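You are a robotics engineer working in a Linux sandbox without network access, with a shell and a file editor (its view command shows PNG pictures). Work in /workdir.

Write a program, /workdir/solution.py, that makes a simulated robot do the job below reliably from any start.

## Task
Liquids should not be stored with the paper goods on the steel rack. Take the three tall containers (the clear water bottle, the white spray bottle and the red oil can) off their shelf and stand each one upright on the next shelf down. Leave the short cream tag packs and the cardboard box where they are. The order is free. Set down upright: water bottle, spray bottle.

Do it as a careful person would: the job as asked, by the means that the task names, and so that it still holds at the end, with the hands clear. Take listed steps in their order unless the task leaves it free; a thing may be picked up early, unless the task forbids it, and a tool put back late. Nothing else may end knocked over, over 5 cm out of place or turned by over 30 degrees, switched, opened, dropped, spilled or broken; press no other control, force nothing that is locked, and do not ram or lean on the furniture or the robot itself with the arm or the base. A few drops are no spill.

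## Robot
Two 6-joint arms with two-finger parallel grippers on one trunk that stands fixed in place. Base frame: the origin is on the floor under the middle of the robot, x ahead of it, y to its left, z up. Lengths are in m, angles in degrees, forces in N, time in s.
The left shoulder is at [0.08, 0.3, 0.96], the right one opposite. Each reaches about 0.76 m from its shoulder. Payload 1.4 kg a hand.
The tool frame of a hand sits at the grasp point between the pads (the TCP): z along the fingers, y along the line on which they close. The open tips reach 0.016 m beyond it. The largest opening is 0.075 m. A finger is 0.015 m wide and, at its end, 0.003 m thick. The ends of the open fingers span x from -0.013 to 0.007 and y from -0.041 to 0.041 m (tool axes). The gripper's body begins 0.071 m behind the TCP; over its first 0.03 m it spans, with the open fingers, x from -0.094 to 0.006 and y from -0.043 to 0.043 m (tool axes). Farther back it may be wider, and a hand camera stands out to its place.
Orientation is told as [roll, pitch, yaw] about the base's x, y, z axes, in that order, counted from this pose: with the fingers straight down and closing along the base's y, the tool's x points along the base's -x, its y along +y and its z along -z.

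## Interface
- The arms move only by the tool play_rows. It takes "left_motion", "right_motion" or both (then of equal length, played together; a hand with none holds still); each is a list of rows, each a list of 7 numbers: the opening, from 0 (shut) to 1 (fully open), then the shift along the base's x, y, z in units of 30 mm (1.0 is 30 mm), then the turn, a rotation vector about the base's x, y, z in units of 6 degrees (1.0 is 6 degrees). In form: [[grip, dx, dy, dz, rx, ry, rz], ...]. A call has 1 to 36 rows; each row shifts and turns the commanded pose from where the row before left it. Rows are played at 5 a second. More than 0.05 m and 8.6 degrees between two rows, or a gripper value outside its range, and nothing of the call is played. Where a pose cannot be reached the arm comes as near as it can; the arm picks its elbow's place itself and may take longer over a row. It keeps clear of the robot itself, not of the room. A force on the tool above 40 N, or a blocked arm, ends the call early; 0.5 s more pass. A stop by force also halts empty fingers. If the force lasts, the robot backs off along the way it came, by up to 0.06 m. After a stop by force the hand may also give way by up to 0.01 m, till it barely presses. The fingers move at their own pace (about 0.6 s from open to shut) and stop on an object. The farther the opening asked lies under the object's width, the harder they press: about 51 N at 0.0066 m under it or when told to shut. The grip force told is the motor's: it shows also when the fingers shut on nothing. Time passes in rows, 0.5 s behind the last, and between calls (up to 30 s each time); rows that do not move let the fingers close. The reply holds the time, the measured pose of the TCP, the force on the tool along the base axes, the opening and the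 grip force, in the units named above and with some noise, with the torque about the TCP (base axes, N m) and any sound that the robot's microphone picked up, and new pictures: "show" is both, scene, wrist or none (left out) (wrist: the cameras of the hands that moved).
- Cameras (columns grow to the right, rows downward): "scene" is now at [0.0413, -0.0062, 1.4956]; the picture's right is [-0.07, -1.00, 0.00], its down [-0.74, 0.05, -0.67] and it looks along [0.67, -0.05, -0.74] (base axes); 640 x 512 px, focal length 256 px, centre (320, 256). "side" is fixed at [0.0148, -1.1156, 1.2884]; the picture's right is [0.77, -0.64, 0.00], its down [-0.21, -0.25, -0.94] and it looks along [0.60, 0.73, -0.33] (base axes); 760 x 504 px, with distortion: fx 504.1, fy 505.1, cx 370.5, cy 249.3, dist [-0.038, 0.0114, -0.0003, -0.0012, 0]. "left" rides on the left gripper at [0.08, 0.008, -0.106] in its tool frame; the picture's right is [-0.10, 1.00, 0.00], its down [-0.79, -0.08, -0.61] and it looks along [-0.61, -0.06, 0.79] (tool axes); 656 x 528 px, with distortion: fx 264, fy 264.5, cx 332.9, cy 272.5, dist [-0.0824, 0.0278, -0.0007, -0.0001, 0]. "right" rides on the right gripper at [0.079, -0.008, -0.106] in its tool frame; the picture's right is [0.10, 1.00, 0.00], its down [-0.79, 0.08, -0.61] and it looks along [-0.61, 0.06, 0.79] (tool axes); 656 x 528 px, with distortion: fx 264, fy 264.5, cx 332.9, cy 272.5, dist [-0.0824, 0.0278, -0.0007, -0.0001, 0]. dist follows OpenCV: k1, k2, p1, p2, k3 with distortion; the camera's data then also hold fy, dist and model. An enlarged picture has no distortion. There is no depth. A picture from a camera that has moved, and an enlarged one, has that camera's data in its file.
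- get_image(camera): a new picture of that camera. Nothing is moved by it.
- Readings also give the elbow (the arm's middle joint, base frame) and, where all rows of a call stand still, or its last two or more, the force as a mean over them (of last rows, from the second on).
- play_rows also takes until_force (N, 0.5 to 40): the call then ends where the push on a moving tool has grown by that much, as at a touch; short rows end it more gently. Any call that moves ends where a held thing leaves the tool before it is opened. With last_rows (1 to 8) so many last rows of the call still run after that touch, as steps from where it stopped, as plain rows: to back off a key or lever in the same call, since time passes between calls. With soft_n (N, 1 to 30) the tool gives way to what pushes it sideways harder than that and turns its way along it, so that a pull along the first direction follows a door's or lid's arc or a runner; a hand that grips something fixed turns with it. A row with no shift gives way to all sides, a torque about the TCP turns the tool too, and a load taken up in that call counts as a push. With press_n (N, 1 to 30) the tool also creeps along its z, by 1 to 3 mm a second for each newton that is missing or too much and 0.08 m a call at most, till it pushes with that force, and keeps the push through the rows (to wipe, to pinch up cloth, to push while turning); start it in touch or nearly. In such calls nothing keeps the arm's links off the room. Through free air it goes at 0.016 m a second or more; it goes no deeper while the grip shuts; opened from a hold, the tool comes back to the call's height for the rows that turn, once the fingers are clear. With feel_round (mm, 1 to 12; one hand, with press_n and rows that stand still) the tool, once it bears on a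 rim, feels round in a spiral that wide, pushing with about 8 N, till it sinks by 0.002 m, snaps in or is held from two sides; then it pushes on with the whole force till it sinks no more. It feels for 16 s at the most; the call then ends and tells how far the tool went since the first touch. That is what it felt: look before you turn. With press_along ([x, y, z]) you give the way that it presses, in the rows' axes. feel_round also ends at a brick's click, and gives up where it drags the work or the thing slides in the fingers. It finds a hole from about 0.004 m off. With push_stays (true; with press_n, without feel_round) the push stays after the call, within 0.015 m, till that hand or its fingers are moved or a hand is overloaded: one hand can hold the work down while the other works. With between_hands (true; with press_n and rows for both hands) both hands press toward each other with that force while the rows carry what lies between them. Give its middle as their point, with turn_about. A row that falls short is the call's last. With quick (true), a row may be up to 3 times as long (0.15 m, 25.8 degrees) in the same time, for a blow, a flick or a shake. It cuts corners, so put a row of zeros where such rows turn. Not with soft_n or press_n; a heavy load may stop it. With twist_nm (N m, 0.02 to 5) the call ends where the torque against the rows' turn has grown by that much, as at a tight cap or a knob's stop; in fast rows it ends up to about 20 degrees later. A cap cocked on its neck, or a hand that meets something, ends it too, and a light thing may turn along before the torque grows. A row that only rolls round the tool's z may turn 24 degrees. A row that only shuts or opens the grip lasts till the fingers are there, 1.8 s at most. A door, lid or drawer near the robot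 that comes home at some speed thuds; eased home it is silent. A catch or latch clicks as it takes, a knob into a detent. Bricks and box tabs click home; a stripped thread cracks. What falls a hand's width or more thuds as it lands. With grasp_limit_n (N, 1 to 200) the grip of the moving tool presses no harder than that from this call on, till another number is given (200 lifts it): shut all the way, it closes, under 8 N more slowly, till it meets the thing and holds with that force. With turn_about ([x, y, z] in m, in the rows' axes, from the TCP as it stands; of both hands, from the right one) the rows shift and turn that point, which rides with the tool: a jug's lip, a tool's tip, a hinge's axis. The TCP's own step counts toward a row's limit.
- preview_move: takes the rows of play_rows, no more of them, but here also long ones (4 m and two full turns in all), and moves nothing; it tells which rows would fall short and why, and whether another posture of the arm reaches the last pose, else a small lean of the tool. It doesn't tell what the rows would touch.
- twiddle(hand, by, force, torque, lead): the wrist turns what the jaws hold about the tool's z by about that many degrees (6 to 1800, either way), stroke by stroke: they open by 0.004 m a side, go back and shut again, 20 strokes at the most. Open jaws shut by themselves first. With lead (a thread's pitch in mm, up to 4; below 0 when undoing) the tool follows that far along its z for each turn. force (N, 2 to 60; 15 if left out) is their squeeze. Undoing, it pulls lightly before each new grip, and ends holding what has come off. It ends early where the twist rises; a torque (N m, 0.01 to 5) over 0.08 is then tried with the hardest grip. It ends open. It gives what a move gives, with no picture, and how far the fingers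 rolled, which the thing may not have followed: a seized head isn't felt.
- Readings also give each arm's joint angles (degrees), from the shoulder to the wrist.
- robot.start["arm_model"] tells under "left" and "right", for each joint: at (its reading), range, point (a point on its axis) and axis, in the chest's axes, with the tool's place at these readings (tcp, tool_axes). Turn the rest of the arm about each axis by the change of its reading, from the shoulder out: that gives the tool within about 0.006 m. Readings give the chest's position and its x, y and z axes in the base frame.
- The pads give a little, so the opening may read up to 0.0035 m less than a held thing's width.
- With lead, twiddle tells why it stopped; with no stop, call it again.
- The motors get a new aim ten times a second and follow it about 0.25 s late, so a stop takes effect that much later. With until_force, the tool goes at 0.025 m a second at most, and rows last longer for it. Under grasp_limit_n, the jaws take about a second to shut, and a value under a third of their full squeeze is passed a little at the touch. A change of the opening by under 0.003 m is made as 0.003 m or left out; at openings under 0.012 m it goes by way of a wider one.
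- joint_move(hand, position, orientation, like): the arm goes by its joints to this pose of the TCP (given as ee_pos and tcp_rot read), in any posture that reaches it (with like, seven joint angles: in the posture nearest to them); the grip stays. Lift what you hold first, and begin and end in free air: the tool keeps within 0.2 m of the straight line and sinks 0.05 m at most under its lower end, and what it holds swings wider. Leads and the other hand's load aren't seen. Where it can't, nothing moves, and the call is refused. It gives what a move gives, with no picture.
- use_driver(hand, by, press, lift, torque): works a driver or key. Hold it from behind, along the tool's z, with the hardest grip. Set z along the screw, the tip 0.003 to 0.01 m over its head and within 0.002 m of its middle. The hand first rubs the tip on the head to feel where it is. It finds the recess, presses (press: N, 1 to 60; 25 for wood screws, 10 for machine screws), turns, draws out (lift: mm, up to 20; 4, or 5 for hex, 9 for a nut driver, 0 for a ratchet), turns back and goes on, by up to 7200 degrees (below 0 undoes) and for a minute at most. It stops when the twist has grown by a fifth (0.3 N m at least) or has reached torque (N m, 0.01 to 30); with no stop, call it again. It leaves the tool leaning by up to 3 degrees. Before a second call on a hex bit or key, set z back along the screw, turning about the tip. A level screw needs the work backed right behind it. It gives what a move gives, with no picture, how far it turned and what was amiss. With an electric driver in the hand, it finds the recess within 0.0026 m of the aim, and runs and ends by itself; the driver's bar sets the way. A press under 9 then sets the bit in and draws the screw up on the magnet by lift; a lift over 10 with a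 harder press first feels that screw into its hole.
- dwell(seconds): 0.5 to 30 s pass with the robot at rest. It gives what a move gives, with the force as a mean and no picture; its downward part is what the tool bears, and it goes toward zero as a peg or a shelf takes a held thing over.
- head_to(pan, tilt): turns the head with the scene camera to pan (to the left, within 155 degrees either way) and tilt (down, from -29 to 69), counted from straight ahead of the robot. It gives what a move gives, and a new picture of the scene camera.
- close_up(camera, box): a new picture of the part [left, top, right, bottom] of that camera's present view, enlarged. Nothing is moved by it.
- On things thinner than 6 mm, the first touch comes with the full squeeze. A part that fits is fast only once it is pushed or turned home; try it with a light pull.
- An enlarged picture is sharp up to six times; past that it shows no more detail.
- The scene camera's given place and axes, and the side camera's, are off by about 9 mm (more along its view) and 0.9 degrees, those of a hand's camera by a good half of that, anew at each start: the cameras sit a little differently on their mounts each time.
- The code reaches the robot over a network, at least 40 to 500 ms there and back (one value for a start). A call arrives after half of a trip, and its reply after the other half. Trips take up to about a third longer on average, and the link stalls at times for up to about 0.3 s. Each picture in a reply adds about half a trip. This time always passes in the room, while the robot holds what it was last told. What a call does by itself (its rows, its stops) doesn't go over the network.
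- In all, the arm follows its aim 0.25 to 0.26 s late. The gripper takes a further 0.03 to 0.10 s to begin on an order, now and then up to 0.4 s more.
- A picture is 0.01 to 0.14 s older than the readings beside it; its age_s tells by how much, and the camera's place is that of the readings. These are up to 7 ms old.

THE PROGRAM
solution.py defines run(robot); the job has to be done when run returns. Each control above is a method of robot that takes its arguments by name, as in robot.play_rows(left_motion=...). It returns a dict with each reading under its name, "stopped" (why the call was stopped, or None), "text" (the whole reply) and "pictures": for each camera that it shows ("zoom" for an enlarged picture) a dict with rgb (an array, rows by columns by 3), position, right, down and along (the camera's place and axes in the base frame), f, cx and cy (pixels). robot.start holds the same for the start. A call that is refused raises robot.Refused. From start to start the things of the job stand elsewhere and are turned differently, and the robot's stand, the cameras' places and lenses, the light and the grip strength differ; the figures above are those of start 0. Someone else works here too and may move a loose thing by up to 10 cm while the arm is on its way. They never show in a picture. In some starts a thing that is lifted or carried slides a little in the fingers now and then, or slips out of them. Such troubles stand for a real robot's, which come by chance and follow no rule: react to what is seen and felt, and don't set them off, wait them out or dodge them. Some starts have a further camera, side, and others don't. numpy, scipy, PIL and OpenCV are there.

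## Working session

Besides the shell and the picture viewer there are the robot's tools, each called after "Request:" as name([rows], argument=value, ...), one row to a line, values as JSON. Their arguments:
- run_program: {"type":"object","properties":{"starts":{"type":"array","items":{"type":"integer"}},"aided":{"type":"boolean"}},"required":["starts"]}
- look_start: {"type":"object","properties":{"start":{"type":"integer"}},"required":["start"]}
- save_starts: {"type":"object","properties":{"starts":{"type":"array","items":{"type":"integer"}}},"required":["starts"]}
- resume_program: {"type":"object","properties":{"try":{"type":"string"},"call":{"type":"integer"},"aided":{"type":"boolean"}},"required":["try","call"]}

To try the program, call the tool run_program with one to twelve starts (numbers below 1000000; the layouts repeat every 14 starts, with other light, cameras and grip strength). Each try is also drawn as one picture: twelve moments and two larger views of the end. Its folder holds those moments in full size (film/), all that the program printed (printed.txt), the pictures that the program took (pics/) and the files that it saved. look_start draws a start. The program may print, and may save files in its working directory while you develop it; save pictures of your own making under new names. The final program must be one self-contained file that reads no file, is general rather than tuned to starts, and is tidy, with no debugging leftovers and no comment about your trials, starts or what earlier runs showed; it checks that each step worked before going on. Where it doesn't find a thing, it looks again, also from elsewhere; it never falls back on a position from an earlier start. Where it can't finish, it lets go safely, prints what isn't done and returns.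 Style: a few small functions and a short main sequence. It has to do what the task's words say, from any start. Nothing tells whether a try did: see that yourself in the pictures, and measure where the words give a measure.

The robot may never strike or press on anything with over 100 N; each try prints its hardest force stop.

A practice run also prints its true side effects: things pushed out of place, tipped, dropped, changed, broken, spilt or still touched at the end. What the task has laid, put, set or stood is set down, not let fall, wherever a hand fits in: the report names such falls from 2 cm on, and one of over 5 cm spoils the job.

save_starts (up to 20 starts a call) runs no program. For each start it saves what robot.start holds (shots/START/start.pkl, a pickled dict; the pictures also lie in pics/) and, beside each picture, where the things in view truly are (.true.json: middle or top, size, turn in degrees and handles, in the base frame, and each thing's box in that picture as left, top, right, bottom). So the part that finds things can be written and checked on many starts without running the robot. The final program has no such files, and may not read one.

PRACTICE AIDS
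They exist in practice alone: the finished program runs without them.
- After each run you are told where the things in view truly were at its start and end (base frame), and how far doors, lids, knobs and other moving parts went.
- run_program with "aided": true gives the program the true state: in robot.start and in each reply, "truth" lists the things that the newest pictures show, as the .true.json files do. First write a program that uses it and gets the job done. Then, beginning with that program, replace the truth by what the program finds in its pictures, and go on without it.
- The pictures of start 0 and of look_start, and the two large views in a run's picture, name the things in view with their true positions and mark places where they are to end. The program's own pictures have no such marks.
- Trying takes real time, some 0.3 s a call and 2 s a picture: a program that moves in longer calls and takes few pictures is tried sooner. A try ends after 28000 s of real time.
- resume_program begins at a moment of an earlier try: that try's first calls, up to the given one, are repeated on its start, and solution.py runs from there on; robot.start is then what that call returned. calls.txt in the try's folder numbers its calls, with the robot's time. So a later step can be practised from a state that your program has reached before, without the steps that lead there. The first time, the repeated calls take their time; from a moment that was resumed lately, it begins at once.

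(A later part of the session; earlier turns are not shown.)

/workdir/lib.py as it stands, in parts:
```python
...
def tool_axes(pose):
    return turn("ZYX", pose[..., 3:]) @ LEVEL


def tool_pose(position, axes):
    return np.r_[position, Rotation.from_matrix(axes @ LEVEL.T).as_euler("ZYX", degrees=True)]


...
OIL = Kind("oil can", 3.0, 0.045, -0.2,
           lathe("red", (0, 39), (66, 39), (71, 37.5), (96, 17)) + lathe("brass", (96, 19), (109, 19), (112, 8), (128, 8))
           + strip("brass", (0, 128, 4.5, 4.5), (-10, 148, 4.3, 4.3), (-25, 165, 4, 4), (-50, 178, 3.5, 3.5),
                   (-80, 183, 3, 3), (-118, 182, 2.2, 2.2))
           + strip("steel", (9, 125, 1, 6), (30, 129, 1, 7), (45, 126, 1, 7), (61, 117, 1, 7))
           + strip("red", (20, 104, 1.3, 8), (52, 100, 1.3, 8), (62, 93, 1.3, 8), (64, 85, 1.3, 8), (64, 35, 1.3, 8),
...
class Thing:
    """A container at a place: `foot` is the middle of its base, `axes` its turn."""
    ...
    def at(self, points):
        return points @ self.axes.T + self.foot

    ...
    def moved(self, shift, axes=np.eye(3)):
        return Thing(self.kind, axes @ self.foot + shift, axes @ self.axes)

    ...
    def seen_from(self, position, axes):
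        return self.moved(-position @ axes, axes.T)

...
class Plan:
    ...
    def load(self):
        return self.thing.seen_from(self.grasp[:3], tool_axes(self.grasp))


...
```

```bash
cd /workdir; cat src/a_geom.py src/spy.py; cat slips.py summ.py
```

```text
"""Move the water bottle, the spray bottle and the oil can one shelf down, upright.

The head camera finds the rack and the containers by fitting their shapes to colour edges. A planner picks
the hand, the grasp and a clear way; the hand camera guides the fingers and watches what they hold.

Lengths are in metres and angles in degrees; the shapes are written in millimetres. A hand pose is
(x, y, z, yaw, pitch, roll): with all angles zero the fingers point ahead and the camera hangs below them.
"""
from dataclasses import dataclass, field, replace
from itertools import product

import cv2
import numpy as np
from scipy import ndimage
from scipy.spatial import ConvexHull
from scipy.spatial.transform import Rotation

UPPER, LOWER, ROOF = 0.948, 0.524, 1.372        # tops of the rack's shelves
BEAM, RACK_WIDTH, RACK_DEPTH = 0.042, 1.13, 0.45
FULL_OPEN = 0.075
SIDE = {"left": 1, "right": -1}
UP = np.array([0.0, 0.0, 1.0])
LEVEL = np.array([[0.0, 0, 1], [0, 1, 0], [-1, 0, 0]])


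# ---------------------------------------------------------------- geometry

def turn(axes, angles):
    return Rotation.from_euler(axes, angles, degrees=True).as_matrix()


def wrapped(angle):
    return (angle + 180) % 360 - 180


def ramp(values, zero, one):
    return np.clip((values - zero) / (one - zero), 0, 1)


def heading(yaw):
    return np.array([np.cos(np.radians(yaw)), np.sin(np.radians(yaw)), 0.0])


def tool_axes(pose):
    return turn("ZYX", pose[..., 3:]) @ LEVEL


def tool_pose(position, axes):
    return np.r_[position, Rotation.from_matrix(axes @ LEVEL.T).as_euler("ZYX", degrees=True)]


def shifted(pose, shift):
    return pose + np.concatenate([shift, np.zeros_like(shift)], -1)


def backed(pose, distance):
    """The pose drawn back along the fingers."""
    return shifted(pose, -distance * tool_axes(pose)[..., 2])


def span(step):
    """The size of a step between hand poses; a degree counts as 4 mm."""
    return np.maximum(np.linalg.norm(step[..., :3], axis=-1), 0.004 * np.linalg.norm(step[..., 3:], axis=-1))


def resample(corners, gap):
    legs = [np.linspace(a, b, int(span(b - a) / gap) + 2)[1:] for a, b in zip(corners, corners[1:])]
    return np.vstack([corners[0], *legs])


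# ---------------------------------------------------------------- shapes: lists of (colour, corners of a convex piece)

def lathe(colour, *rings, squareness=2.0):
    """Slabs between rings (z, radius) or (z, half length, half width)."""
    angle = np.linspace(0, 2 * np.pi, 32, endpoint=False)
    unit = np.c_[np.cos(angle), np.sin(angle)]
    unit /= np.linalg.norm(unit, squareness, axis=1, keepdims=True)
    loops = [np.c_[unit * (ring[1], ring[-1]), np.full(32, ring[0])] / 1000 for ring in rings]
    return [(colour, np.vstack(pair)) for pair in zip(loops, loops[1:])]


def strip(colour, *knots):
    """A bent bar in the x-z plane through knots (x, z, half thickness, half width)."""
    knots = np.array(knots, float)
    along = np.gradient(knots[:, :2], axis=0)
    across = along[:, ::-1] * (-1, 1) / np.linalg.norm(along, axis=1, keepdims=True)
    section = ((1, 0.45), (0.45, 1), (-0.45, 1), (-1, 0.45), (-1, -0.45), (-0.45, -1), (0.45, -1), (1, -0.45))
    loops = [np.array([(x + a * t * n[0], b * w, z + a * t * n[1]) for a, b in section]) / 1000
             for (x, z, t, w), n in zip(knots, across)]
    return [(colour, np.vstack(pair)) for pair in zip(loops, loops[1:])]


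def slab(colour, half_width, *outline):
    """A convex outline in the x-z plane with a thickness."""
    return [(colour, np.array([(x, y, z) for x, z in outline for y in (-half_width, half_width)]) / 1000)]


def skin(pieces, gap):
    """Points about `gap` apart on the faces of the pieces."""
    points = []
    for _, corners in pieces:
        for face in corners[ConvexHull(corners).simplices]:
            n = int(2 * np.ptp(face, axis=0).max() / gap) + 1
            i, j = np.triu_indices(n + 1)
            points.append(np.c_[i, j - i, n - j] @ face / n)
    points = np.vstack(points)
    points = points[np.argsort(-np.linalg.norm(points - points.mean(0), axis=1))]
    return points[np.unique(np.round(points / gap), axis=0, return_index=True)[1]]


def fingers(opening):
    """Both fingers in the tool's axes, through sections (z, far edge, inner face, outer face)."""
    sections = [np.array([(x, y, z) for x in (7, far) for y in faces]) / 1000 + (0, opening / 2, 0) for z, far, *faces in (
        (16, -4, 0.5, 1.2), (8, -6, -0.8, 3.3), (-6, -16, -1, 5.4), (-21, -30, -0.2, 10.5), (-37, -47, 1.7, 17.8),
        (-53, -63, 0, 24), (-66, -74, 0, 24))]
    return [("black", np.vstack(pair) * (1, side, 1)) for side in (1, -1) for pair in zip(sections, sections[1:])]


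PALM = slab("black", 45, (7, -62), (-52, -62), (-94, -54), (-94, -94), (7, -94))
PALM_IN_VIEW = slab("black", 90, (7, -62), (7, -140), (-20, -140), (-20, -73))
RACK = [piece for top in (100, 1000 * LOWER, 1000 * UPPER, 1000 * ROOF)
        for piece in slab("wood", 564, (0, top), (450, top)) + slab("steel", 565, (0, top), (0, top - 41))]
RACK += [("steel", np.array([(0, side * y, z) for y in (0.565, 0.603) for z in (0, 1.5)])) for side in (1, -1)]


class Field:
    """The distance to the nearest of some points and boxes, kept on a grid."""

    def __init__(self, low, high, cell, points, boxes=()):
        self.low, self.cell = np.array(low), cell
        self.size = ((high - self.low) / cell).astype(int) + 1
        free = np.ones(self.size, bool)
        for corners in boxes:
            free[tuple(slice(a, b + 1) for a, b in self.cells(np.array(corners)).T)] = False
        free[tuple(self.cells(points).T)] = False
        self.distance = (cell * ndimage.distance_transform_edt(free)).astype(np.float32)

    def cells(self, points):
        return np.clip(((points - self.low) / self.cell + 0.5).astype(int), 0, self.size - 1)

    def __call__(self, points):
        cells = self.cells(points)
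        return self.distance[cells[..., 0], cells[..., 1], cells[..., 2]]


@dataclass(frozen=True)
class Grip:
    """A way to hold a container at which the tall fingers and the palm miss its other parts."""
    point: tuple        # (x, z) of the grasp point on the container
    widths: tuple       # least and greatest opening that means it is held there
    facing: float       # heading of the fingers against the container's x axis ...
    leeway: float       # ... and how far it may differ
    pitches: tuple
    cost: float = 0.0
    opening: float = FULL_OPEN
    rolls: tuple = (0,)
    slack: float = 0.004    # how far the fingers may be off in height

    @property
    def place(self):
        return np.array([self.point[0], 0, self.point[1]])


class Shape:
    """Something that is only looked at."""

    def __init__(self, pieces):
        self.pieces, self.balance = pieces, np.zeros(3)


class Kind:
    """A container: its weight (N) and the height of its balance point, its shape, and how it can be held.

    `lane` is the y near which it is best put, to leave room for the others.
    """

    def __init__(self, name, weight, balance, lane, pieces, grips):
        self.name, self.weight, self.balance, self.lane = name, weight, balance * UP, lane
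        self.pieces, self.grips = pieces, grips
        self.points, dense = skin(pieces, 0.025), skin(pieces, 0.004)
        self.field = Field(dense.min(0) - 0.11, dense.max(0) + 0.11, 0.005, dense)
        self.tipping = np.degrees(np.arctan2(dense[dense[:, 2] < 0.002, 1].max(), balance))     # the lean at which it falls


WATER = Kind("water bottle", 4.5, 0.085, 0.31,
             lathe("clear", (0, 30), (4, 31), (57, 31)) + lathe("green", (57, 32), (61, 32))
             + lathe("white", (61, 32), (105, 32)) + lathe("green", (105, 32), (107, 32))
             + lathe("clear", (107, 31), (133, 32), (186, 13), (195, 13)) + lathe("yellow", (195, 16), (213, 16)),
             [Grip((0, 0.102), (0.055, 0.069), 0, 180, (18, 14), slack=0.008),
              Grip((0, 0.116), (0.055, 0.069), 0, 180, (18, 12, 7), 0.5, slack=0.008)])
SPRAY = Kind("spray bottle", 7.0, 0.085, 0.06,
             lathe("white", (0, 47, 24), (7, 52, 29), (102, 52, 29), (115, 48, 27), (150, 30, 19), (182, 14.5), (186, 13.5),
                   (210, 13.5), squareness=2.2)
             + lathe("yellow", (210, 16.5), (228, 16.5)) + lathe("yellow", (228, 11), (241, 11))
             + slab("white", 12, (-46, 251), (-46, 270), (22, 270), (31, 260), (36, 241), (-14, 241))
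             + slab("white", 12, (16, 241), (36, 241), (39, 232), (34, 226))
             + slab("yellow", 8, (-58, 251), (-58, 267), (-46, 267), (-46, 251))
             + strip("yellow", (-37, 247, 4.5, 6.5), (-44, 220, 4, 6.5), (-42, 202, 3, 6.5)),
             [Grip((0, 0.188), (0.021, 0.04), 180, 9, (-6, -10, -15), opening=0.054),
              Grip((0, 0.188), (0.021, 0.04), 101, 14, (-6, -10, -15), opening=0.054),
              Grip((0, 0.188), (0.021, 0.04), -101, 14, (-6, -10, -15), opening=0.054),
              Grip((0, 0.188), (0.021, 0.04), 180, 60, (-6, -10, -15), 1.5, opening=0.054),
              Grip((-0.004, 0.188), (0.021, 0.04), 0, 8, (-6, -10), 0.3, opening=0.064),
              Grip((-0.004, 0.186), (0.021, 0.04), 0, 17, (-10, -13), 2.0, opening=0.07),
              Grip((-0.01, 0.082), (0.05, 0.066), 0, 10, (14, 12, 17), 1.0, slack=0.008),
              Grip((0.01, 0.085), (0.05, 0.066), 180, 10, (14, 12, 17), 1.0, slack=0.008)])
OIL = Kind("oil can", 3.0, 0.045, -0.2,
           lathe("red", (0, 39), (66, 39), (71, 37.5), (96, 17)) + lathe("brass", (96, 19), (109, 19), (112, 8), (128, 8))
           + strip("brass", (0, 128, 4.5, 4.5), (-10, 148, 4.3, 4.3), (-25, 165, 4, 4), (-50, 178, 3.5, 3.5),
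                   (-80, 183, 3, 3), (-118, 182, 2.2, 2.2))
           + strip("steel", (9, 125, 1, 6), (30, 129, 1, 7), (45, 126, 1, 7), (61, 117, 1, 7))
           + strip("red", (20, 104, 1.3, 8), (52, 100, 1.3, 8), (62, 93, 1.3, 8), (64, 85, 1.3, 8), (64, 35, 1.3, 8),
                   (60, 25, 1.3, 8), (39, 13, 1.3, 8)),
           [Grip((0.003, 0.105), (0.031, 0.046), 180, 12, (28, 24, 20)),
            Grip((-0.078, 0.183), (0.002, 0.016), 0, 50, (2,), 0.3, rolls=(90, -90)),
            Grip((-0.07, 0.181), (0.002, 0.016), 75, 25, (2, 10), 2.0, rolls=(95, -85)),
            Grip((-0.07, 0.181), (0.002, 0.016), -75, 25, (2, 10), 2.0, rolls=(85, -95))])
KINDS = (WATER, SPRAY, OIL)


@dataclass(frozen=True, eq=False)
class Thing:
    """A container at a place: `foot` is the middle of its base, `axes` its turn."""
    kind: Shape
    foot: np.ndarray
    axes: np.ndarray = field(default_factory=lambda: np.eye(3))

    def at(self, points):
        return points @ self.axes.T + self.foot

    def distance(self, points):
        return self.kind.field((points - self.foot) @ self.axes)

    def moved(self, shift, axes=np.eye(3)):
        return Thing(self.kind, axes @ self.foot + shift, axes @ self.axes)

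    def turned(self, yaw):
        """The thing standing upright on its spot with that yaw."""
        return Thing(self.kind, self.foot, turn("z", yaw))

    def seen_from(self, position, axes):
        return self.moved(-position @ axes, axes.T)

    @property
    def is_up(self):
        """Whether it is nearer to the upper shelf than to the lower one."""
        return self.foot[2] > (UPPER + LOWER) / 2

    @property
    def lean(self):
        return np.degrees(np.arccos(np.clip(self.axes[2, 2], -1, 1)))

    @property
    def yaw(self):
        return np.degrees(np.arctan2(self.axes[1, 0], self.axes[0, 0]))

    @property
    def centre(self):
        return self.at(self.kind.balance)


# ---- development only
import pickle, time, traceback
np.set_printoptions(linewidth=250,precision=3,suppress=True)
OUT=open('dev.txt','w')
def P(*a): print(*a,file=OUT,flush=True)
class Spy:
    def __init__(s,robot):
        s.robot=robot; s.start=robot.start; s.log=[]; s.T={}; s.n=0; s.Refused=robot.Refused; s.kind=None; s.fits=[]; s.note(robot.start,'start')
    def note(s,r,call):
        for t in r.get('truth',[]):
            key=t['name']
            if 'tilt' not in t: continue
            if key in [k.name for k in KINDS]:
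                old=s.T.get(key); s.T[key]=t
                if old and np.linalg.norm(np.subtract(old['centre'],t['centre']))>.004 and not(s.kind and key==s.kind.name and s.shut):
                    P('   !! %d MOVED'%s.n,key,old['centre'],t['centre'],old['yaw'],t['yaw'],'tilt',t['tilt'])
            elif 'tag' in key and t['centre'][0]<.78:
                near=[np.linalg.norm(np.subtract(c,t['centre'])) for c in s.T.setdefault('tags',[])]
                if not near or min(near)>.004:
                    s.T['tags'].append(t['centre'])
                    if s.n>4: P('   !! %d NEW'%s.n,key,t['centre'])
        s.log.append(dict(n=s.n,call=call,tag='',**{a:b for a,b in r.items() if a not in('pictures','arm_model')},pics=list(r.get('pictures') or {})))
        if r.get('stopped'): P('   !! %d'%s.n,r['stopped'][:75])
        for l in r.get('text','').split('\n'):
            if 'out of reach' in l or 'leant' in l or 'sound' in l or 'heard' in l: P('   !! %d'%s.n,l[-90:])
        s.last=r; s.n+=1
    def __getattr__(s,call):
        def f(**o):
            r=getattr(s.robot,call)(**o); s.note(r,call); s.log[-1]['args']=o; return r
        return f
    shut=False
def truth_of(R,kind):
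    t=R.T.get(kind.name)
    if t: return np.array(t['centre'])+{WATER:0,SPRAY:.004,OIL:.025}[kind]*heading(t['yaw'])-UP*{WATER:.106,SPRAY:.135,OIL:.093}[kind],t['yaw'],t['tilt']
def mm(v): return '['+' '.join('%3.0f'%x for x in np.array(v)*[1e3,1e3,1e3,1,1,1][:len(v)])+']'
def spy_on(R):
    import sys; G=run.__globals__
    def wrap(owner,name,after):
        f=G[name] if owner is None else getattr(owner,name)
        def g(*a,**o):
            t0=time.process_time(); r=f(*a,**o); after(r,a,time.process_time()-t0); return r
        G.__setitem__(name,g) if owner is None else setattr(owner,name,g)
    def vs(t):
        x=truth_of(R,t.kind); return '' if not x else 'T %s y%.0f t%d'%(mm(t.foot-x[0]),0 if t.kind is WATER else wrapped(t.yaw-x[1]),x[2])
    def sight(r,a,dt):
        h=a[0]; t,sc=r; g=a[1][0]; who=sys._getframe(2).f_code.co_name; who=sys._getframe(3).f_code.co_name if who=='watch_load' else who
        R.fits.append(dict(n=R.n-1,who=who,side=h.side,kind=t.kind.name,foot=t.foot,axes=t.axes,score=sc,bias=h.bias,mount=h.mount,cam=(h.view().position,h.view().axes),pose=h.pose,width=h.width,gfoot=g.foot,gaxes=g.axes))
        H=turn('z',h.pose[3]); z=UP*(h.pose[2]-t.foot[2])
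        P('  %3d %-8s sc %.2f'%(R.n-1,who,sc),'d',mm(np.r_[(t.at(z)-g.at(z))@H,Rotation.from_matrix(t.axes@g.axes.T).as_rotvec(degrees=True)@H]),'lean %.0f'%t.lean,'err',mm(h.pose-h.aim),'w%.1f'%(h.width*1e3),vs(t))
    wrap(Hand,'sight',sight)
    def opening(r,a,dt): R.shut=R.shut or a[1]==0
    wrap(Hand,'set_opening',opening)
    def settled(r,a,dt):
        if a[3]==5: P('  zoom %-12s %.2f'%(r[0].kind.name,r[1]),r[0].foot[:2],'%.0f'%r[0].yaw,vs(r[0]))
    wrap(None,'settle',settled)
    wrap(None,'find_rack',lambda r,a,dt:P('rack %.2f'%r[1],r[0].foot))
    def planned(p,a,dt):
        R.shut=False; R.kind=p and p.thing.kind
        P('PLAN',p and '%s %s %s %s cost %.1f end %s'%(p.thing.kind.name,p.side,p.grip.point,p.grasp,p.cost,p.way[-3][[0,1,3,4]]),'%.1fs'%dt)
    wrap(None,'best_plan',planned)
    wrap(None,'close_in',lambda r,a,dt:P('  close_in',r,mm(a[0].pose-a[2].grasp),'bias',mm(a[0].bias)))
    wrap(None,'lift_out',lambda r,a,dt:P('  lift_out',r,'w%.1f'%(a[0].width*1e3),'foot',a[0].load.moved(*a[0].frame).foot) if not r else 0)
    wrap(None,'stand_up',lambda r,a,dt:P('  stand_up',r,'w%.1f'%(a[0].width*1e3),mm(a[0].pose-a[0].aim)) if not r else 0)
    def searched(r,a,dt):
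        if a[3]==LOWER or a[4]: P('  look %d %.1f %-12s %.2f'%(R.n,a[3],r[0].kind.name,r[1]),r[0].foot[:2],'%.0f'%r[0].yaw,vs(r[0]))
    wrap(None,'search',searched)
    wrap(None,'with_carry',lambda r,a,dt:P('  replan',r and '%.1f %s'%(r.cost-a[1].cost,r.way[-3][:5])) if sys._getframe(2).f_code.co_name in('transfer','deliver') else 0)
    wrap(None,'transfer',lambda r,a,dt:P('  =>',r and r.foot))
    def fitted(r,a,dt):
        if sys._getframe(2).f_code.co_name=='has_moved': P('  still %d %-12s in view %.2f sc %.2f'%(R.n,r[0].kind.name,sys._getframe(2).f_locals['in_view'],r[1]),mm(r[0].foot-a[1].foot))
    wrap(None,'fit',fitted)
    wrap(None,'has_moved',lambda r,a,dt:P('  !! HAS MOVED',a[2].kind.name) if r else 0)
    wrap(Hand,'travel',lambda r,a,dt:0 if r else P('  !! TRAVEL failed'))
main=run
def run(robot):
    R=Spy(robot); spy_on(R)
    try: main(R)
    except Exception: P(traceback.format_exc()); raise
    finally: pickle.dump(R.log,open('log.pkl','wb')); pickle.dump(R.fits,open('fits.pkl','wb'))
# slips.py RUNS..: every call that ended with "the held thing left the tool", and big slides
import pickle,glob,sys,re,numpy as np
from lib import *
np.set_printoptions(precision=3,suppress=True,linewidth=200)
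for run in sys.argv[1:]:
  n=0;g=0
  for d in sorted(glob.glob('runs/%s_*'%run)):
    try: L=pickle.load(open(d+'/log.pkl','rb')); F=pickle.load(open(d+'/fits.pkl','rb'))
    except Exception: continue
    n+=1
    for i,e in enumerate(L):
        a=e.get('args',{}); side='left' if 'left_motion' in a else 'right' if 'right_motion' in a else None
        if not side: continue
        rows=np.array(a[side+'_motion'])
        if rows[0,0]!=0: continue
        if not rows[:,1:].any(): g+=1; w0=e[side+'_width']; p0=np.array(e[side+'_ee_pos']); continue
        prev=[x for x in L[:i] if side+'_width' in x][-1]
        w1,w2=prev[side+'_width'],e[side+'_width']
        if w1>.002 and (abs(w2-w1)>.002 or 'left the tool' in (e.get('stopped') or '')):
            kind=[f['kind'] for f in F if f['n']<i][-1:]
            print(d[5:],i,kind,'w %.1f -> %.1f'%(w1*1e3,w2*1e3),'rows',len(rows),(e.get('stopped') or '')[11:18],'from',np.array(prev[side+'_ee_pos']),'to',np.array(e[side+'_ee_pos']))
  print('==',run,n,'starts',g,'grips')
# one line a start: truth at the end from the log
import pickle,glob,sys,re,numpy as np
for d in sorted(glob.glob('runs/%s_*'%sys.argv[1])):
    t=open(d+'/dev.txt').read()
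    ev=[re.sub(r'\s+',' ',l.strip())[:95] for l in t.split('\n') if ('!!' in l and not('MOVED oil' in l and 'tilt' in l and int(l.split()[-1])<5)) or 'False' in l or '=> None' in l or 'Traceback' in l or 'replan None' in l]
    print(d[5:],'plans',t.count('PLAN')-1,*['\n     '+e for e in ev[:int(sys.argv[2]) if len(sys.argv)>2 else 6]])
```

```bash
cd /workdir; export OMP_NUM_THREADS=1; python3 - <<'E'
import pickle,numpy as np
np.set_printoptions(precision=3,suppress=True,linewidth=200)
L=pickle.load(open('runs/044_start222/log.pkl','rb'))
for e in L[22:30]:
    print(e['n'],e['call'],e.get('clock'))
    print('   ',e['text'][:900].replace('\n',' | '))
    a=e.get('args',{})
    if 'right_motion' in a:
        r=np.array(a['right_motion']); print(len(r)); 
        if e['n']==27: print(np.c_[r[:,0],np.cumsum(r[:,1:4],0)*.03,np.cumsum(r[:,4:],0)*6])
    for t in e.get('truth',[]):
        if 'oil' in t['name']: print('   T',t)
E
ls runs/044_start222/pics | head -30; python3 slips.py 040 041 042 043 044
```

```text
22 play_rows 53.0
    clock: 53.0 | left_ee_pos: [0.2984, 0.3193, 1.0295] | left_tcp_rot: [0.4, -44.4, 0.1] | left_wrist_force: [0.0, 0.5, 0.5] | left_mean force: [0.14, -0.21, 0.43] | left_wrist_torque: [-0.04, 0.04, 0.0] | left_width: 0.0751 | left_gripper_force: 0.2 | left_joint angles: [-6.6, -37.7, 0.0, 127.0, 46.4, 85.9, -4.6] | left_elbow: [-0.0799, 0.2839, 1.1689] | right_ee_pos: [0.5849, -0.0945, 1.0505] | right_tcp_rot: [-2.1, -60.5, 25.1] | right_wrist_force: [-5.0, -1.1, -0.1] | right_mean force: [-5.09, -1.89, -0.26] | right_wrist_torque: [-0.03, -0.01, -0.03] | right_width: 0.0392 | right_gripper_force: 57.8 | right_joint angles: [21.2, 23.2, 0.0, 79.6, 16.7, 88.7, -1.9] | right_elbow: [0.1759, -0.255, 1.2028] | right joints allow a turn about the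 tool's z of: [120.0, -110.0] | chest position: [-0.0, 0.0001, 0.96] | chest axes: [[1.0, 0.0, 0.0], [0.0, 1.0, 0.0], [0.0, 0.0, 1.0]] | head pan, tilt: [0.0, 46.0]
5
   T {'name': 'oil can', 'centre': [0.604, -0.084, 1.041], 'size': [0.186, 0.078, 0.186], 'yaw': -158.0, 'tilt': 0, 'foot_top_z': [0.948, 1.134], 'handles': [[0.519, -0.118, 1.008]]}
23 dwell 54.4
    clock: 54.4 | left_ee_pos: [0.2984, 0.3193, 1.0295] | left_tcp_rot: [0.4, -44.4, 0.1] | left_wrist_force: [0.6, -1.6, 0.2] | left_mean force: [0.62, -0.02, 0.6] | left_wrist_torque: [0.01, 0.08, 0.01] | left_width: 0.0751 | left_gripper_force: 0.1 | left_joint angles: [-6.6, -37.7, 0.0, 127.0, 46.4, 85.9, -4.6] | left_elbow: [-0.0799, 0.2839, 1.1689] | right_ee_pos: [0.5849, -0.0944, 1.0505] | right_tcp_rot: [-2.1, -60.5, 25.1] | right_wrist_force: [-4.9, -1.5, 0.6] | right_mean force: [-4.79, -1.79, 0.17] | right_wrist_torque: [-0.03, -0.04, -0.03] | right_width: 0.0392 | right_gripper_force: 57.5 | right_joint angles: [21.2, 23.2, 0.0, 79.6, 16.7, 88.7, -1.9] | right_elbow: [0.1759, -0.255, 1.2028] | chest position: [-0.0, 0.0001, 0.96] | chest axes: [[1.0, 0.0, 0.0], [0.0, 1.0, 0.0], [0.0, 0.0, 1.0]] | head pan, tilt: [0.0, 46.0]
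   T {'name': 'oil can', 'centre': [0.604, -0.084, 1.041], 'size': [0.186, 0.078, 0.186], 'yaw': -158.0, 'tilt': 0, 'foot_top_z': [0.948, 1.134], 'handles': [[0.519, -0.118, 1.008]]}
24 play_rows 58.8
    clock: 58.8 | left_ee_pos: [0.2984, 0.3193, 1.0295] | left_tcp_rot: [0.4, -44.4, 0.1] | left_wrist_force: [0.8, -0.9, 1.4] | left_wrist_torque: [0.02, 0.04, -0.01] | left_width: 0.0751 | left_gripper_force: 0.0 | left_joint angles: [-6.6, -37.7, 0.0, 127.0, 46.4, 85.9, -4.6] | left_elbow: [-0.0799, 0.2839, 1.1689] | right_ee_pos: [0.3689, -0.0975, 1.0889] | right_tcp_rot: [-1.6, -59.8, 69.6] | right_wrist_force: [3.3, 0.8, -0.5] | right_wrist_torque: [0.01, -0.07, -0.07] | right_width: 0.0374 | right_gripper_force: 48.3 | right_joint angles: [19.0, -10.3, 0.0, 104.9, 36.8, 49.4, -30.8] | right_elbow: [0.0339, -0.3091, 1.2199] | right joints allow a turn about the tool's z of: [150.0, -80.0] | chest position: [-0.0, 0.0001, 0.96] | chest axes: [[1.0, 0.0, -0.0001], [0.0, 1.0, 0.0], [0.0001, 0.0, 1.0]] | head pan, tilt: [0.0, 46.0]
17
   T {'name': 'oil can', 'centre': [0.371, -0.082, 1.078], 'size': [0.186, 0.078, 0.186], 'yaw': -113.0, 'tilt': 4, 'foot_top_z': [0.979, 1.177], 'handles': [[0.338, -0.164, 1.039]]}
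25 dwell 60.2
    clock: 60.2 | left_ee_pos: [0.2984, 0.3193, 1.0295] | left_tcp_rot: [0.4, -44.5, 0.1] | left_wrist_force: [0.8, -0.1, 0.5] | left_mean force: [0.25, -0.08, 0.6] | left_wrist_torque: [0.01, 0.03, 0.03] | left_width: 0.0751 | left_gripper_force: 0.1 | left_joint angles: [-6.6, -37.7, 0.0, 127.0, 46.4, 85.9, -4.6] | left_elbow: [-0.0799, 0.2839, 1.1689] | right_ee_pos: [0.3689, -0.0975, 1.0888] | right_tcp_rot: [-1.6, -59.8, 69.6] | right_wrist_force: [3.3, 1.4, -0.6] | right_mean force: [3.22, 0.91, -1.13] | right_wrist_torque: [0.01, -0.05, -0.06] | right_width: 0.0374 | right_gripper_force: 48.6 | right_joint angles: [19.0, -10.3, 0.0, 104.9, 36.8, 49.5, -30.8] | right_elbow: [0.0339, -0.3091, 1.2199] | chest position: [-0.0, 0.0001, 0.96] | chest axes: [[1.0, 0.0, 0.0], [0.0, 1.0, 0.0], [0.0, 0.0, 1.0]] | head pan, tilt: [0.0, 46.0]
   T {'name': 'oil can', 'centre': [0.371, -0.082, 1.078], 'size': [0.186, 0.078, 0.186], 'yaw': -113.0, 'tilt': 4, 'foot_top_z': [0.979, 1.177], 'handles': [[0.337, -0.164, 1.039]]}
26 get_image None
    taken
   T {'name': 'oil can', 'centre': [0.371, -0.082, 1.078], 'size': [0.186, 0.078, 0.186], 'yaw': -113.0, 'tilt': 4, 'foot_top_z': [0.979, 1.177], 'handles': [[0.337, -0.164, 1.039]]}
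27 play_rows 64.7
    clock: 64.7 | left_ee_pos: [0.2983, 0.3193, 1.0294] | left_tcp_rot: [0.4, -44.4, 0.1] | left_wrist_force: [-0.2, -0.3, -0.7] | left_wrist_torque: [-0.01, -0.02, -0.01] | left_width: 0.0751 | left_gripper_force: 0.1 | left_joint angles: [-6.6, -37.7, 0.0, 127.0, 46.4, 85.9, -4.6] | left_elbow: [-0.0799, 0.2839, 1.1689] | right_ee_pos: [0.4056, -0.0264, 0.842] | right_tcp_rot: [-8.2, -65.9, 67.1] | right_wrist_force: [0.5, -0.2, -0.8] | right_wrist_torque: [0.02, -0.01, -0.02] | right_width: 0.0 | right_gripper_force: 43.8 | right_joint angles: [30.5, 23.7, 0.0, 140.6, -47.7, 64.9, -15.6] | right_elbow: [0.1679, -0.236, 1.202] | right joints allow a turn about the tool's z of: [130.0, -100.0] | chest position: [-0.0, 0.0001, 0.96] | chest axes: [[1.0, 0.0, 0.0], [0.0, 1.0, 0.0], [0.0, 0.0, 1.0]] | head pan, tilt: [0.0, 46.0] | heard: thud | stopped in row 11 (right hand): the held thing left the tool; the commanded pose is now the m
36
[[  0.      0.001   0.002  -0.007   0.07   -0.03   -0.289]
 [  0.      0.004   0.007  -0.03    0.283  -0.113  -1.155]
 [  0.      0.008   0.015  -0.06    0.569  -0.209  -2.307]
 [  0.      0.012   0.022  -0.09    0.856  -0.29   -3.454]
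 [  0.      0.016   0.03   -0.12    1.141  -0.353  -4.597]
 [  0.      0.02    0.037  -0.15    1.421  -0.401  -5.734]
 [  0.      0.023   0.044  -0.18    1.696  -0.433  -6.867]
 [  0.      0.027   0.051  -0.21    1.963  -0.451  -7.996]
 [  0.      0.03    0.059  -0.24    2.223  -0.459  -9.124]
 [  0.      0.033   0.066  -0.27    2.479  -0.461 -10.253]
 [  0.      0.037   0.073  -0.3     2.731  -0.462 -11.384]
 [  0.      0.04    0.08   -0.33    2.983  -0.465 -12.518]
 [  0.      0.043   0.087  -0.36    3.235  -0.474 -13.655]
 [  0.      0.046   0.095  -0.39    3.49   -0.49  -14.795]
 [  0.      0.052   0.099  -0.416   3.7    -0.462 -16.517]
 [  0.      0.07    0.082  -0.416   3.626  -0.083 -22.058]
 [  0.      0.088   0.065  -0.417   3.585   0.32  -27.598]
 [  0.      0.106   0.048  -0.417   3.58    0.745 -33.137]
 [  0.      0.124   0.032  -0.417   3.612   1.188 -38.673]
 [  0.      0.143   0.015  -0.417   3.682   1.648 -44.209]
 [  0.      0.161  -0.002  -0.417   3.789   2.12  -49.742]
 [  0.      0.179  -0.019  -0.417   3.935   2.601 -55.274]
 [  0.      0.197  -0.036  -0.417   4.118   3.088 -60.804]
 [  0.      0.214  -0.051  -0.417   4.34    3.523 -66.089]
 [  0.      0.226  -0.053  -0.416   4.572   3.562 -69.552]
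 [  0.      0.237  -0.054  -0.416   4.795   3.605 -73.016]
 [  0.      0.249  -0.056  -0.415   5.007   3.652 -76.481]
 [  0.      0.261  -0.058  -0.415   5.208   3.702 -79.947]
 [  0.      0.272  -0.06   -0.414   5.397   3.754 -83.413]
 [  0.      0.275  -0.06   -0.423   5.433   3.769 -84.135]
 [  0.      0.275  -0.06   -0.433   5.431   3.774 -84.135]
 [  0.      0.275  -0.06   -0.444   5.429   3.778 -84.135]
 [  0.      0.275  -0.06   -0.455   5.428   3.781 -84.135]
 [  0.      0.27   -0.061  -0.468   5.051   5.123 -83.955]
 [  0.      0.262  -0.063  -0.479   4.459   7.264 -83.676]
 [  0.      0.259  -0.064  -0.483   4.264   7.979 -83.585]]
   T {'name': 'oil can', 'centre': [0.182, -0.209, 0.046], 'size': [0.186, 0.078, 0.186], 'yaw': -29.0, 'tilt': 91, 'foot_top_z': [-0.019, 0.11], 'handles': [[0.275, -0.221, 0.021]]}
28 dwell 66.2
    clock: 66.2 | left_ee_pos: [0.2983, 0.3193, 1.0294] | left_tcp_rot: [0.4, -44.4, 0.1] | left_wrist_force: [-0.3, -0.2, -0.1] | left_mean force: [-0.26, 0.28, -0.04] | left_wrist_torque: [-0.03, 0.01, -0.02] | left_width: 0.0751 | left_gripper_force: 0.1 | left_joint angles: [-6.6, -37.7, 0.0, 127.0, 46.4, 85.9, -4.6] | left_elbow: [-0.0799, 0.2839, 1.1689] | right_ee_pos: [0.4056, -0.0264, 0.842] | right_tcp_rot: [-8.2, -65.9, 67.1] | right_wrist_force: [-0.7, -0.3, -0.8] | right_mean force: [0.14, -0.22, 0.27] | right_wrist_torque: [-0.01, 0.0, 0.02] | right_width: 0.0 | right_gripper_force: 44.1 | right_joint angles: [30.5, 23.7, 0.0, 140.6, -47.7, 64.9, -15.6] | right_elbow: [0.1679, -0.236, 1.202] | chest position: [-0.0, 0.0001, 0.96] | chest axes: [[1.0, 0.0, 0.0], [0.0, 1.0, 0.0], [0.0, 0.0, 1.0]] | head pan, tilt: [0.0, 46.0]
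   T {'name': 'oil can', 'centre': [0.178, -0.206, 0.042], 'size': [0.186, 0.078, 0.186], 'yaw': -29.0, 'tilt': 91, 'foot_top_z': [-0.013, 0.096], 'handles': [[0.273, -0.22, 0.028]]}
29 get_image None
    taken
   T {'name': 'oil can', 'centre': [0.178, -0.206, 0.042], 'size': [0.186, 0.078, 0.186], 'yaw': -29.0, 'tilt': 91, 'foot_top_z': [-0.013, 0.096], 'handles': [[0.273, -0.22, 0.028]]}
000_left.json
000_left.png
000_right.json
000_right.png
000_scene.json
000_scene.png
000_side.json
000_side.png
006_scene.json
006_scene.png
007_scene.json
007_scene.png
008_zoom.json
008_zoom.png
009_zoom.json
009_zoom.png
010_zoom.json
010_zoom.png
015_zoom.json
015_zoom.png
016_zoom.json
016_zoom.png
017_zoom.json
017_zoom.png
018_right.json
018_right.png
022_right.json
022_right.png
026_right.json
026_right.png
040_start200 24 ['water bottle'] w 58.1 -> 28.1 rows 18  from [0.576 0.179 1.062] to [0.404 0.188 1.103]
040_start200 100 ['water bottle'] w 59.2 -> 30.7 rows 21 row 10  from [0.528 0.194 1.065] to [0.503 0.184 1.158]
040_start203 24 ['water bottle'] w 57.6 -> 0.0 rows 24 row 11  from [0.525 0.138 1.072] to [0.503 0.114 1.168]
040_start206 61 ['oil can'] w 39.3 -> 8.3 rows 19 row 6 ( from [0.553 0.024 1.057] to [0.554 0.026 1.112]
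040_start209 61 ['oil can'] w 38.9 -> 0.0 rows 19 row 10  from [ 0.693 -0.133  1.051] to [ 0.633 -0.141  1.137]
== 040 12 starts 44 grips
041_start205 61 ['oil can'] w 38.6 -> 0.0 rows 20 row 9 ( from [ 0.609 -0.163  1.062] to [ 0.571 -0.14   1.147]
041_start209 64 ['oil can'] w 38.7 -> 0.0 rows 28 row 21  from [ 0.412 -0.143  1.112] to [ 0.598 -0.168  0.704]
041_start210 24 ['spray bottle'] w 30.0 -> 0.0 rows 26 row 12  from [0.64  0.022 1.141] to [0.592 0.014 1.268]
== 041 6 starts 20 grips
== 042 0 starts 0 grips
043_start201 24 ['oil can'] w 38.2 -> 0.0 rows 17 row 9 ( from [ 0.565 -0.131  1.054] to [ 0.519 -0.119  1.123]
043_start202 60 ['oil can'] w 8.9 -> 6.2 rows 21  from [ 0.559 -0.042  1.135] to [0.365 0.043 1.169]
043_start202 103 ['spray bottle'] w 30.2 -> 32.7 rows 21  from [0.555 0.109 1.143] to [0.357 0.018 1.188]
== 043 3 starts 12 grips
044_start212 61 ['spray bottle'] w 32.0 -> 34.6 rows 21  from [0.582 0.052 1.148] to [0.402 0.054 1.189]
044_start212 99 ['oil can'] w 38.2 -> 0.0 rows 21 row 9 ( from [ 0.643 -0.076  1.05 ] to [ 0.609 -0.073  1.116]
044_start222 27 ['oil can'] w 37.4 -> 0.0 rows 36 row 11  from [ 0.369 -0.098  1.089] to [ 0.406 -0.026  0.842]
044_start222 68 ['water bottle'] w 57.7 -> 0.0 rows 20 row 10  from [0.546 0.211 1.071] to [0.508 0.207 1.165]
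044_start222 166 ['water bottle'] w 58.5 -> 29.2 rows 22 row 7 ( from [0.553 0.207 1.086] to [0.557 0.206 1.15 ]
== 044 12 starts 40 grips
```

```bash
cd /workdir; cat runs/044_start213/dev.txt | cut -c1-200 | tail -32; sed -n 100,112p runs/044_start213/calls.txt
```

```text
   55 realign  sc 0.77 d [  1  -5  -1   2  -1  -1] lean 2 err [  0   2   2  -0  -1   0] w75.0 T [ 24  -5  -1] y-1 t0
   58 realign  sc 0.81 d [ -3  -1  -0   0  -1  -0] lean 1 err [ -1  -0   3   0  -0   0] w75.0 T [ 19  -6  -0] y-1 t0
   61 realign  sc 0.80 d [  1  -1   1   0  -1  -0] lean 1 err [  2  -0  -0   0   0   0] w75.0 T [ 22  -6   1] y-0 t0
  close_in True [  1   0  -0   0   0   0] bias [-25  -4  30   0  -3   6]
  replan 3.9 [  0.68   -0.114   0.754 -30.      8.005]
   !! 62 MOVED oil can [0.633, -0.131, 1.041] [0.64, -0.132, 1.041] -11.0 -11.0 tilt 3
   66 lift_out sc 0.79 d [ -3   2   4   0  -5  -0] lean 8 err [  3  -1  -8  -1   1   1] w9.2 T [ 21  18   3] y1 t9
   69 stand_up sc 0.80 d [  0  -0   0   0  -0  -0] lean 1 err [  2  -0  -1   0   1   0] w9.2 T [ 14   5  -9] y-0 t2
   76 let_go   sc 0.83 d [  6  -6  -2   2   2   1] lean 2 err [  3   1  -0  -0   1   0] w74.7 T [ 14   9  -9] y-1 t0
   79 let_go   sc 0.82 d [  4   2  -2   0   1   1] lean 3 err [ -3  -2 -12   0   1  -1] w74.7 T [ 14  11 -11] y1 t0
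   82 let_go   sc 0.79 d [ -0   0  -6   0   1   0] lean 4 err [  2   1   1   0  -0   0] w74.7 T [ 12  14 -17] y1 t0
  => [ 0.73  -0.143  0.524]
  zoom spray bottle 0.74 [0.712 0.028] -103 T [ 13  -3   0] y1 t0
PLAN spray bottle right (0, 0.188) [  0.712   0.028   1.136  12.353 -10.      0.   ] cost 5.0 end [ 0.712  0.07  30.    -4.   ] 8.6s
  still 90 spray bottle in view 0.79 sc 0.73 [ -1   0  -0]
   90 realign  sc 0.85 d [-12  11  -2  -1  -0   0] lean 1 err [ -2  -5   3  -0  -0   0] w53.7 T [ -1   3  -2] y1 t0
   93 realign  sc 0.84 d [  3  -3  -0  -0  -1   0] lean 1 err [ -1   3   4   0  -1  -0] w53.7 T [ 19  -6  -0] y1 t0
   96 realign  sc 0.82 d [  1  -1  -2  -0  -1  -1] lean 1 err [ -1  -1   2   0  -0  -0] w53.7 T [ 17  -5  -2] y0 t0
  close_in True [ -2  -1   4   0  -0  -0] bias [-35   1  26   0  -4   5]
  replan 5.4 [ 0.644  0.135  0.755 60.    -4.275]
  101 lift_out sc 0.59 d [  1   1   2  -0  -0  -2] lean 4 err [ 13   3 -12  -1   1   2] w30.1 T [ 13  -0  -9] y-1 t11
  101 lift_out sc 0.58 d [  1   1  13  -0  -0  -2] lean 4 err [ 13   3 -12  -1   1   2] w30.1 T [ 13  -0  -8] y-1 t11
  104 stand_up sc 0.75 d [ -2  -0  -2  -0  -2  -2] lean 4 err [  2   8   2   1   0  -2] w30.1 T [ 27   4  -8] y-2 t4
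   !! 105 stopped in row 3 (right hand): the force on the tool passed its limit at 40
  112 let_go   sc 0.75 d [ -4  11  -1  -4  -1   0] lean 5 err [ -1   1   1  -0  -1  -0] w54.1 T [ 35  -3  -7] y-2 t2
  116 let_go   sc 0.82 d [-17   9   4  -1  -1   3] lean 6 err [ -1   1  -0   0  -1  -0] w54.1 T [ 28  -7  -2] y1 t0
  119 let_go   sc 0.75 d [  5  -4   3   0   2   2] lean 5 err [  5  -1   8  -1  -1  -0] w54.1 T [ 30  -9   1] y3 t0
  => [0.638 0.118 0.524]
  look 128 0.5 water bottle 0.68 [0.632 0.234] 4 T [ 16  -4   0] y0 t0
  look 128 0.5 spray bottle 0.62 [0.623 0.124] -61 T [ 15  -3  -0] y-6 t0
  look 128 0.5 oil can      0.48 [ 0.737 -0.169] -37 T [ 19 -12  -0] y-2 t0
PLAN None 0.0s
100 215.6 s dwell
101 215.9 s get_image
102 225.4 s play_rows
103 226.6 s dwell
104 226.9 s get_image
105 228.9 s play_rows
106 230.2 s dwell
107 231.4 s dwell
108 233.0 s play_rows
109 234.2 s dwell
110 235.8 s play_rows
111 237.0 s dwell
112 237.3 s get_image
```

```bash
cd /workdir; export OMP_NUM_THREADS=1; cat replay.py; python3 - <<'E'
import pickle,numpy as np
from lib import *
np.set_printoptions(precision=3,suppress=True,linewidth=200)
L=pickle.load(open('runs/044_start222/log.pkl','rb'))
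F=pickle.load(open('runs/044_start222/fits.pkl','rb'))
f=[f for f in F if f['n']==26][-1]
print(f['pose'],f['bias'],f['foot'])
th=Thing(OIL,f['foot'],f['axes'])
print('tip',th.at(np.array([-.118,0,.182])))
r=np.array(L[27]['args']['right_motion'])
p=f['pose'][:3].copy(); A=tool_axes(f['pose']); load=th.seen_from(p,A)
for i,row in enumerate(r[:16]):
    p=p+row[1:4]*.03; A=Rotation.from_rotvec(row[4:]*6,degrees=True).as_matrix()@A
    print(i+1,tool_pose(p,A),'tip',load.moved(p,A).at(np.array([-.118,0,.182])))
print({t['name']:t['centre'] for t in L[0]['truth']})
print([t for t in L[0]['truth'] if 'rack' in t['name'] or 'shel' in t['name']])
E
```

```text
# replay.py RUN:START CALL SIDE NAME CUT,CUT,.. -> writes solution.py that plays that call in pieces
import pickle,sys,glob
run,call,side,name,cuts=sys.argv[1:6]
L=pickle.load(open(glob.glob('runs/%s_start%s'%tuple(run.split(':')))[0]+'/log.pkl','rb'))
rows=[[round(x,4) for x in r] for r in L[int(call)]['args'][side+'_motion']]
print(len(rows))
open('solution.py','w').write(open('final.py').read()+f'''
def run(robot):
    np.set_printoptions(precision=3,suppress=True,linewidth=200)
    rows={rows}; cuts=[0,{cuts},len(rows)]
    for a,b in zip(cuts,cuts[1:]):
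        r=robot.play_rows({side}_motion=rows[a:b],show="wrist")
        p=tool_pose(np.array(r["{side}_ee_pos"]),turn("xyz",r["{side}_tcp_rot"])*(-1,1,-1))
        t=[t for t in r["truth"] if t["name"].startswith("{name}")]
        print(b,p[:3],p[3:].round(0),"w%.1f"%(1e3*r["{side}_width"]),np.round(r["{side}_wrist_force"]),t and (((t[0]["centre"]-p[:3])@turn("z",p[3])*1e3).round(),t[0]["centre"],t[0]["tilt"],t[0]["foot_top_z"][0]),(r["stopped"] or "")[:70])
''')
[ 0.363 -0.09   1.092 67.612 28.436  0.213] [ 0.006 -0.007 -0.003  0.137  1.751 -1.144] [ 0.363 -0.093  0.983]
tip [0.403 0.007 1.171]
1 [ 0.364 -0.089  1.084 67.323 28.36   0.212] tip [0.404 0.009 1.164]
2 [ 0.367 -0.083  1.062 66.461 28.132  0.22 ] tip [0.409 0.013 1.142]
3 [ 0.371 -0.076  1.032 65.324 27.831  0.253] tip [0.414 0.02  1.113]
4 [ 0.375 -0.068  1.002 64.203 27.537  0.309] tip [0.42  0.026 1.083]
5 [ 0.379 -0.061  0.972 63.096 27.254  0.387] tip [0.426 0.032 1.054]
6 [ 0.383 -0.053  0.942 62.003 26.983  0.485] tip [0.431 0.038 1.024]
7 [ 0.387 -0.046  0.912 60.922 26.727  0.6  ] tip [0.437 0.044 0.995]
8 [ 0.39  -0.039  0.882 59.851 26.486  0.73 ] tip [0.442 0.05  0.965]
9 [ 0.394 -0.032  0.852 58.786 26.258  0.871] tip [0.447 0.055 0.935]
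10 [ 0.397 -0.024  0.822 57.722 26.039  1.019] tip [0.452 0.061 0.906]
11 [ 0.4   -0.017  0.792 56.657 25.827  1.17 ] tip [0.457 0.067 0.876]
12 [ 0.403 -0.01   0.761 55.589 25.616  1.322] tip [0.462 0.072 0.846]
13 [ 0.406 -0.003  0.731 54.518 25.404  1.475] tip [0.467 0.078 0.816]
14 [ 0.41   0.004  0.701 53.443 25.189  1.626] tip [0.471 0.084 0.787]
15 [ 0.415  0.008  0.675 51.791 25.039  1.791] tip [0.479 0.086 0.761]
16 [ 0.433 -0.008  0.675 46.361 25.343  2.054] tip [0.505 0.062 0.76 ]Traceback (most recent call last):
  File "<stdin>", line 15, in <module>
KeyError: 'centre'
```

```bash
cd /workdir; export OMP_NUM_THREADS=1; mkdir -p src_044 && cp src/* src_044/; python3 replay.py 044:222 27 right oil 5,7,8,9,10,11,15
```

```text
36
```

Request:
resume_program(try="044_start222", call=26, aided=true)

```text
start 222: the program ran to its end; ended at 76 s after 8 calls; force stops 0; side effects: oil can tipped; oil can on the floor; oil can was dropped, not set down; picture: runs/045_start222/film.png
truly, at the start (base frame, m): water bottle middle [0.548, 0.212, 1.054], turned 163.0 degrees; fourth rack shelf top [0.715, -0.1, 0.524], turned -90.0 degrees; spray bottle middle [0.577, 0.041, 1.083], turned 10.0 degrees; oil can middle [0.603, -0.083, 1.041], turned -158.0 degrees; small tag pack middle [0.624, 0.315, 0.966], turned -3.0 degrees; small tag pack middle [0.624, 0.4, 0.966], turned -4.0 degrees; extra large tag pack middle [0.624, -0.195, 0.966], turned 3.0 degrees; lid middle [0.548, 0.212, 1.158], turned 163.0 degrees; packing carton middle [0.677, -0.482, 1.008], turned -90.0 degrees; hand brush middle [0.59, -0.4, 0.563], turned -90.0 degrees
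truly, at the end (base frame, m): water bottle middle [0.548, 0.212, 1.054], turned 163.0 degrees; fourth rack shelf top [0.715, -0.1, 0.524], turned -90.0 degrees; spray bottle middle [0.577, 0.041, 1.083], turned 10.0 degrees; oil can middle [0.374, 0.311, 0.042], turned -155.0 degrees; extra large tag pack middle [0.624, -0.195, 0.966], turned 3.0 degrees; lid middle [0.548, 0.212, 1.158], turned 163.0 degrees; hand brush middle [0.59, -0.4, 0.563], turned -90.0 degrees; small tag pack middle [0.624, 0.315, 0.966], turned -3.0 degrees; small tag pack middle [0.624, 0.4, 0.966], turned -4.0 degrees; large tag pack middle [0.844, -0.1, 0.966], turned -90.0 degrees; extra large tag pack middle [0.844, -0.2, 0.966], turned -90.0 degrees; large tag pack middle [0.844, 0.02, 0.966], turned -90.0 degrees; spray bottle trigger middle [0.54, 0.034, 1.173], turned to -0.0 degrees (shut 0.0, open 20.0); dustpan middle [0.77, -0.45, 0.556], turned -90.0 degrees
truly, parts that move: spray bottle trigger turns from 0 (shut) to 20 (open) degrees: -0 at the start, -0 to -0 on the way, -0 at the end
5 [ 0.376 -0.07   0.969] [64. 30. -1.] w37.0 [ 1. -2. -0.] (array([ 12.,   4., -11.]), [0.378, -0.058, 0.958], 6, 0.856) 
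7 [ 0.384 -0.056  0.91 ] [62. 29. -1.] w36.6 [ 0. -0. -1.] (array([ 12.,   3., -11.]), [0.386, -0.044, 0.899], 6, 0.796) 
8 [ 0.4   -0.041  0.904] [60. 24. -4.] w0.0 [1. 1. 2.] (array([ -52.,    4., -790.]), [0.371, -0.084, 0.114], 71, -0.004) stopped in row 1 (right hand): the held thing left the tool; the comma
9 [ 0.405 -0.033  0.878] [59. 24. -4.] w0.0 [1. 0. 2.] (array([ 279.,  204., -836.]), [0.374, 0.311, 0.042], 91, -0.013) 
10 [ 0.409 -0.026  0.848] [58. 23. -4.] w0.0 [ 1. -2.  2.] (array([ 268.,  208., -806.]), [0.374, 0.311, 0.042], 91, -0.013) 
11 [ 0.409 -0.022  0.814] [57. 24. -4.] w0.0 [-2. -2.  3.] (array([ 259.,  211., -772.]), [0.374, 0.311, 0.042], 91, -0.013) 
15 [0.426 0.005 0.699] [52. 23. -3.] w0.0 [-1. -2.  3.] (array([ 210.,  229., -657.]), [0.374, 0.311, 0.042], 91, -0.013) 
36 [ 0.596 -0.141  0.702] [ 2. 26. -0.] w0.0 [-1. -0.  1.] (array([-208.,  459., -660.]), [0.374, 0.311, 0.042], 91, -0.013) stopped in row 12 (right hand): the arm was blocked; the commanded pos
```

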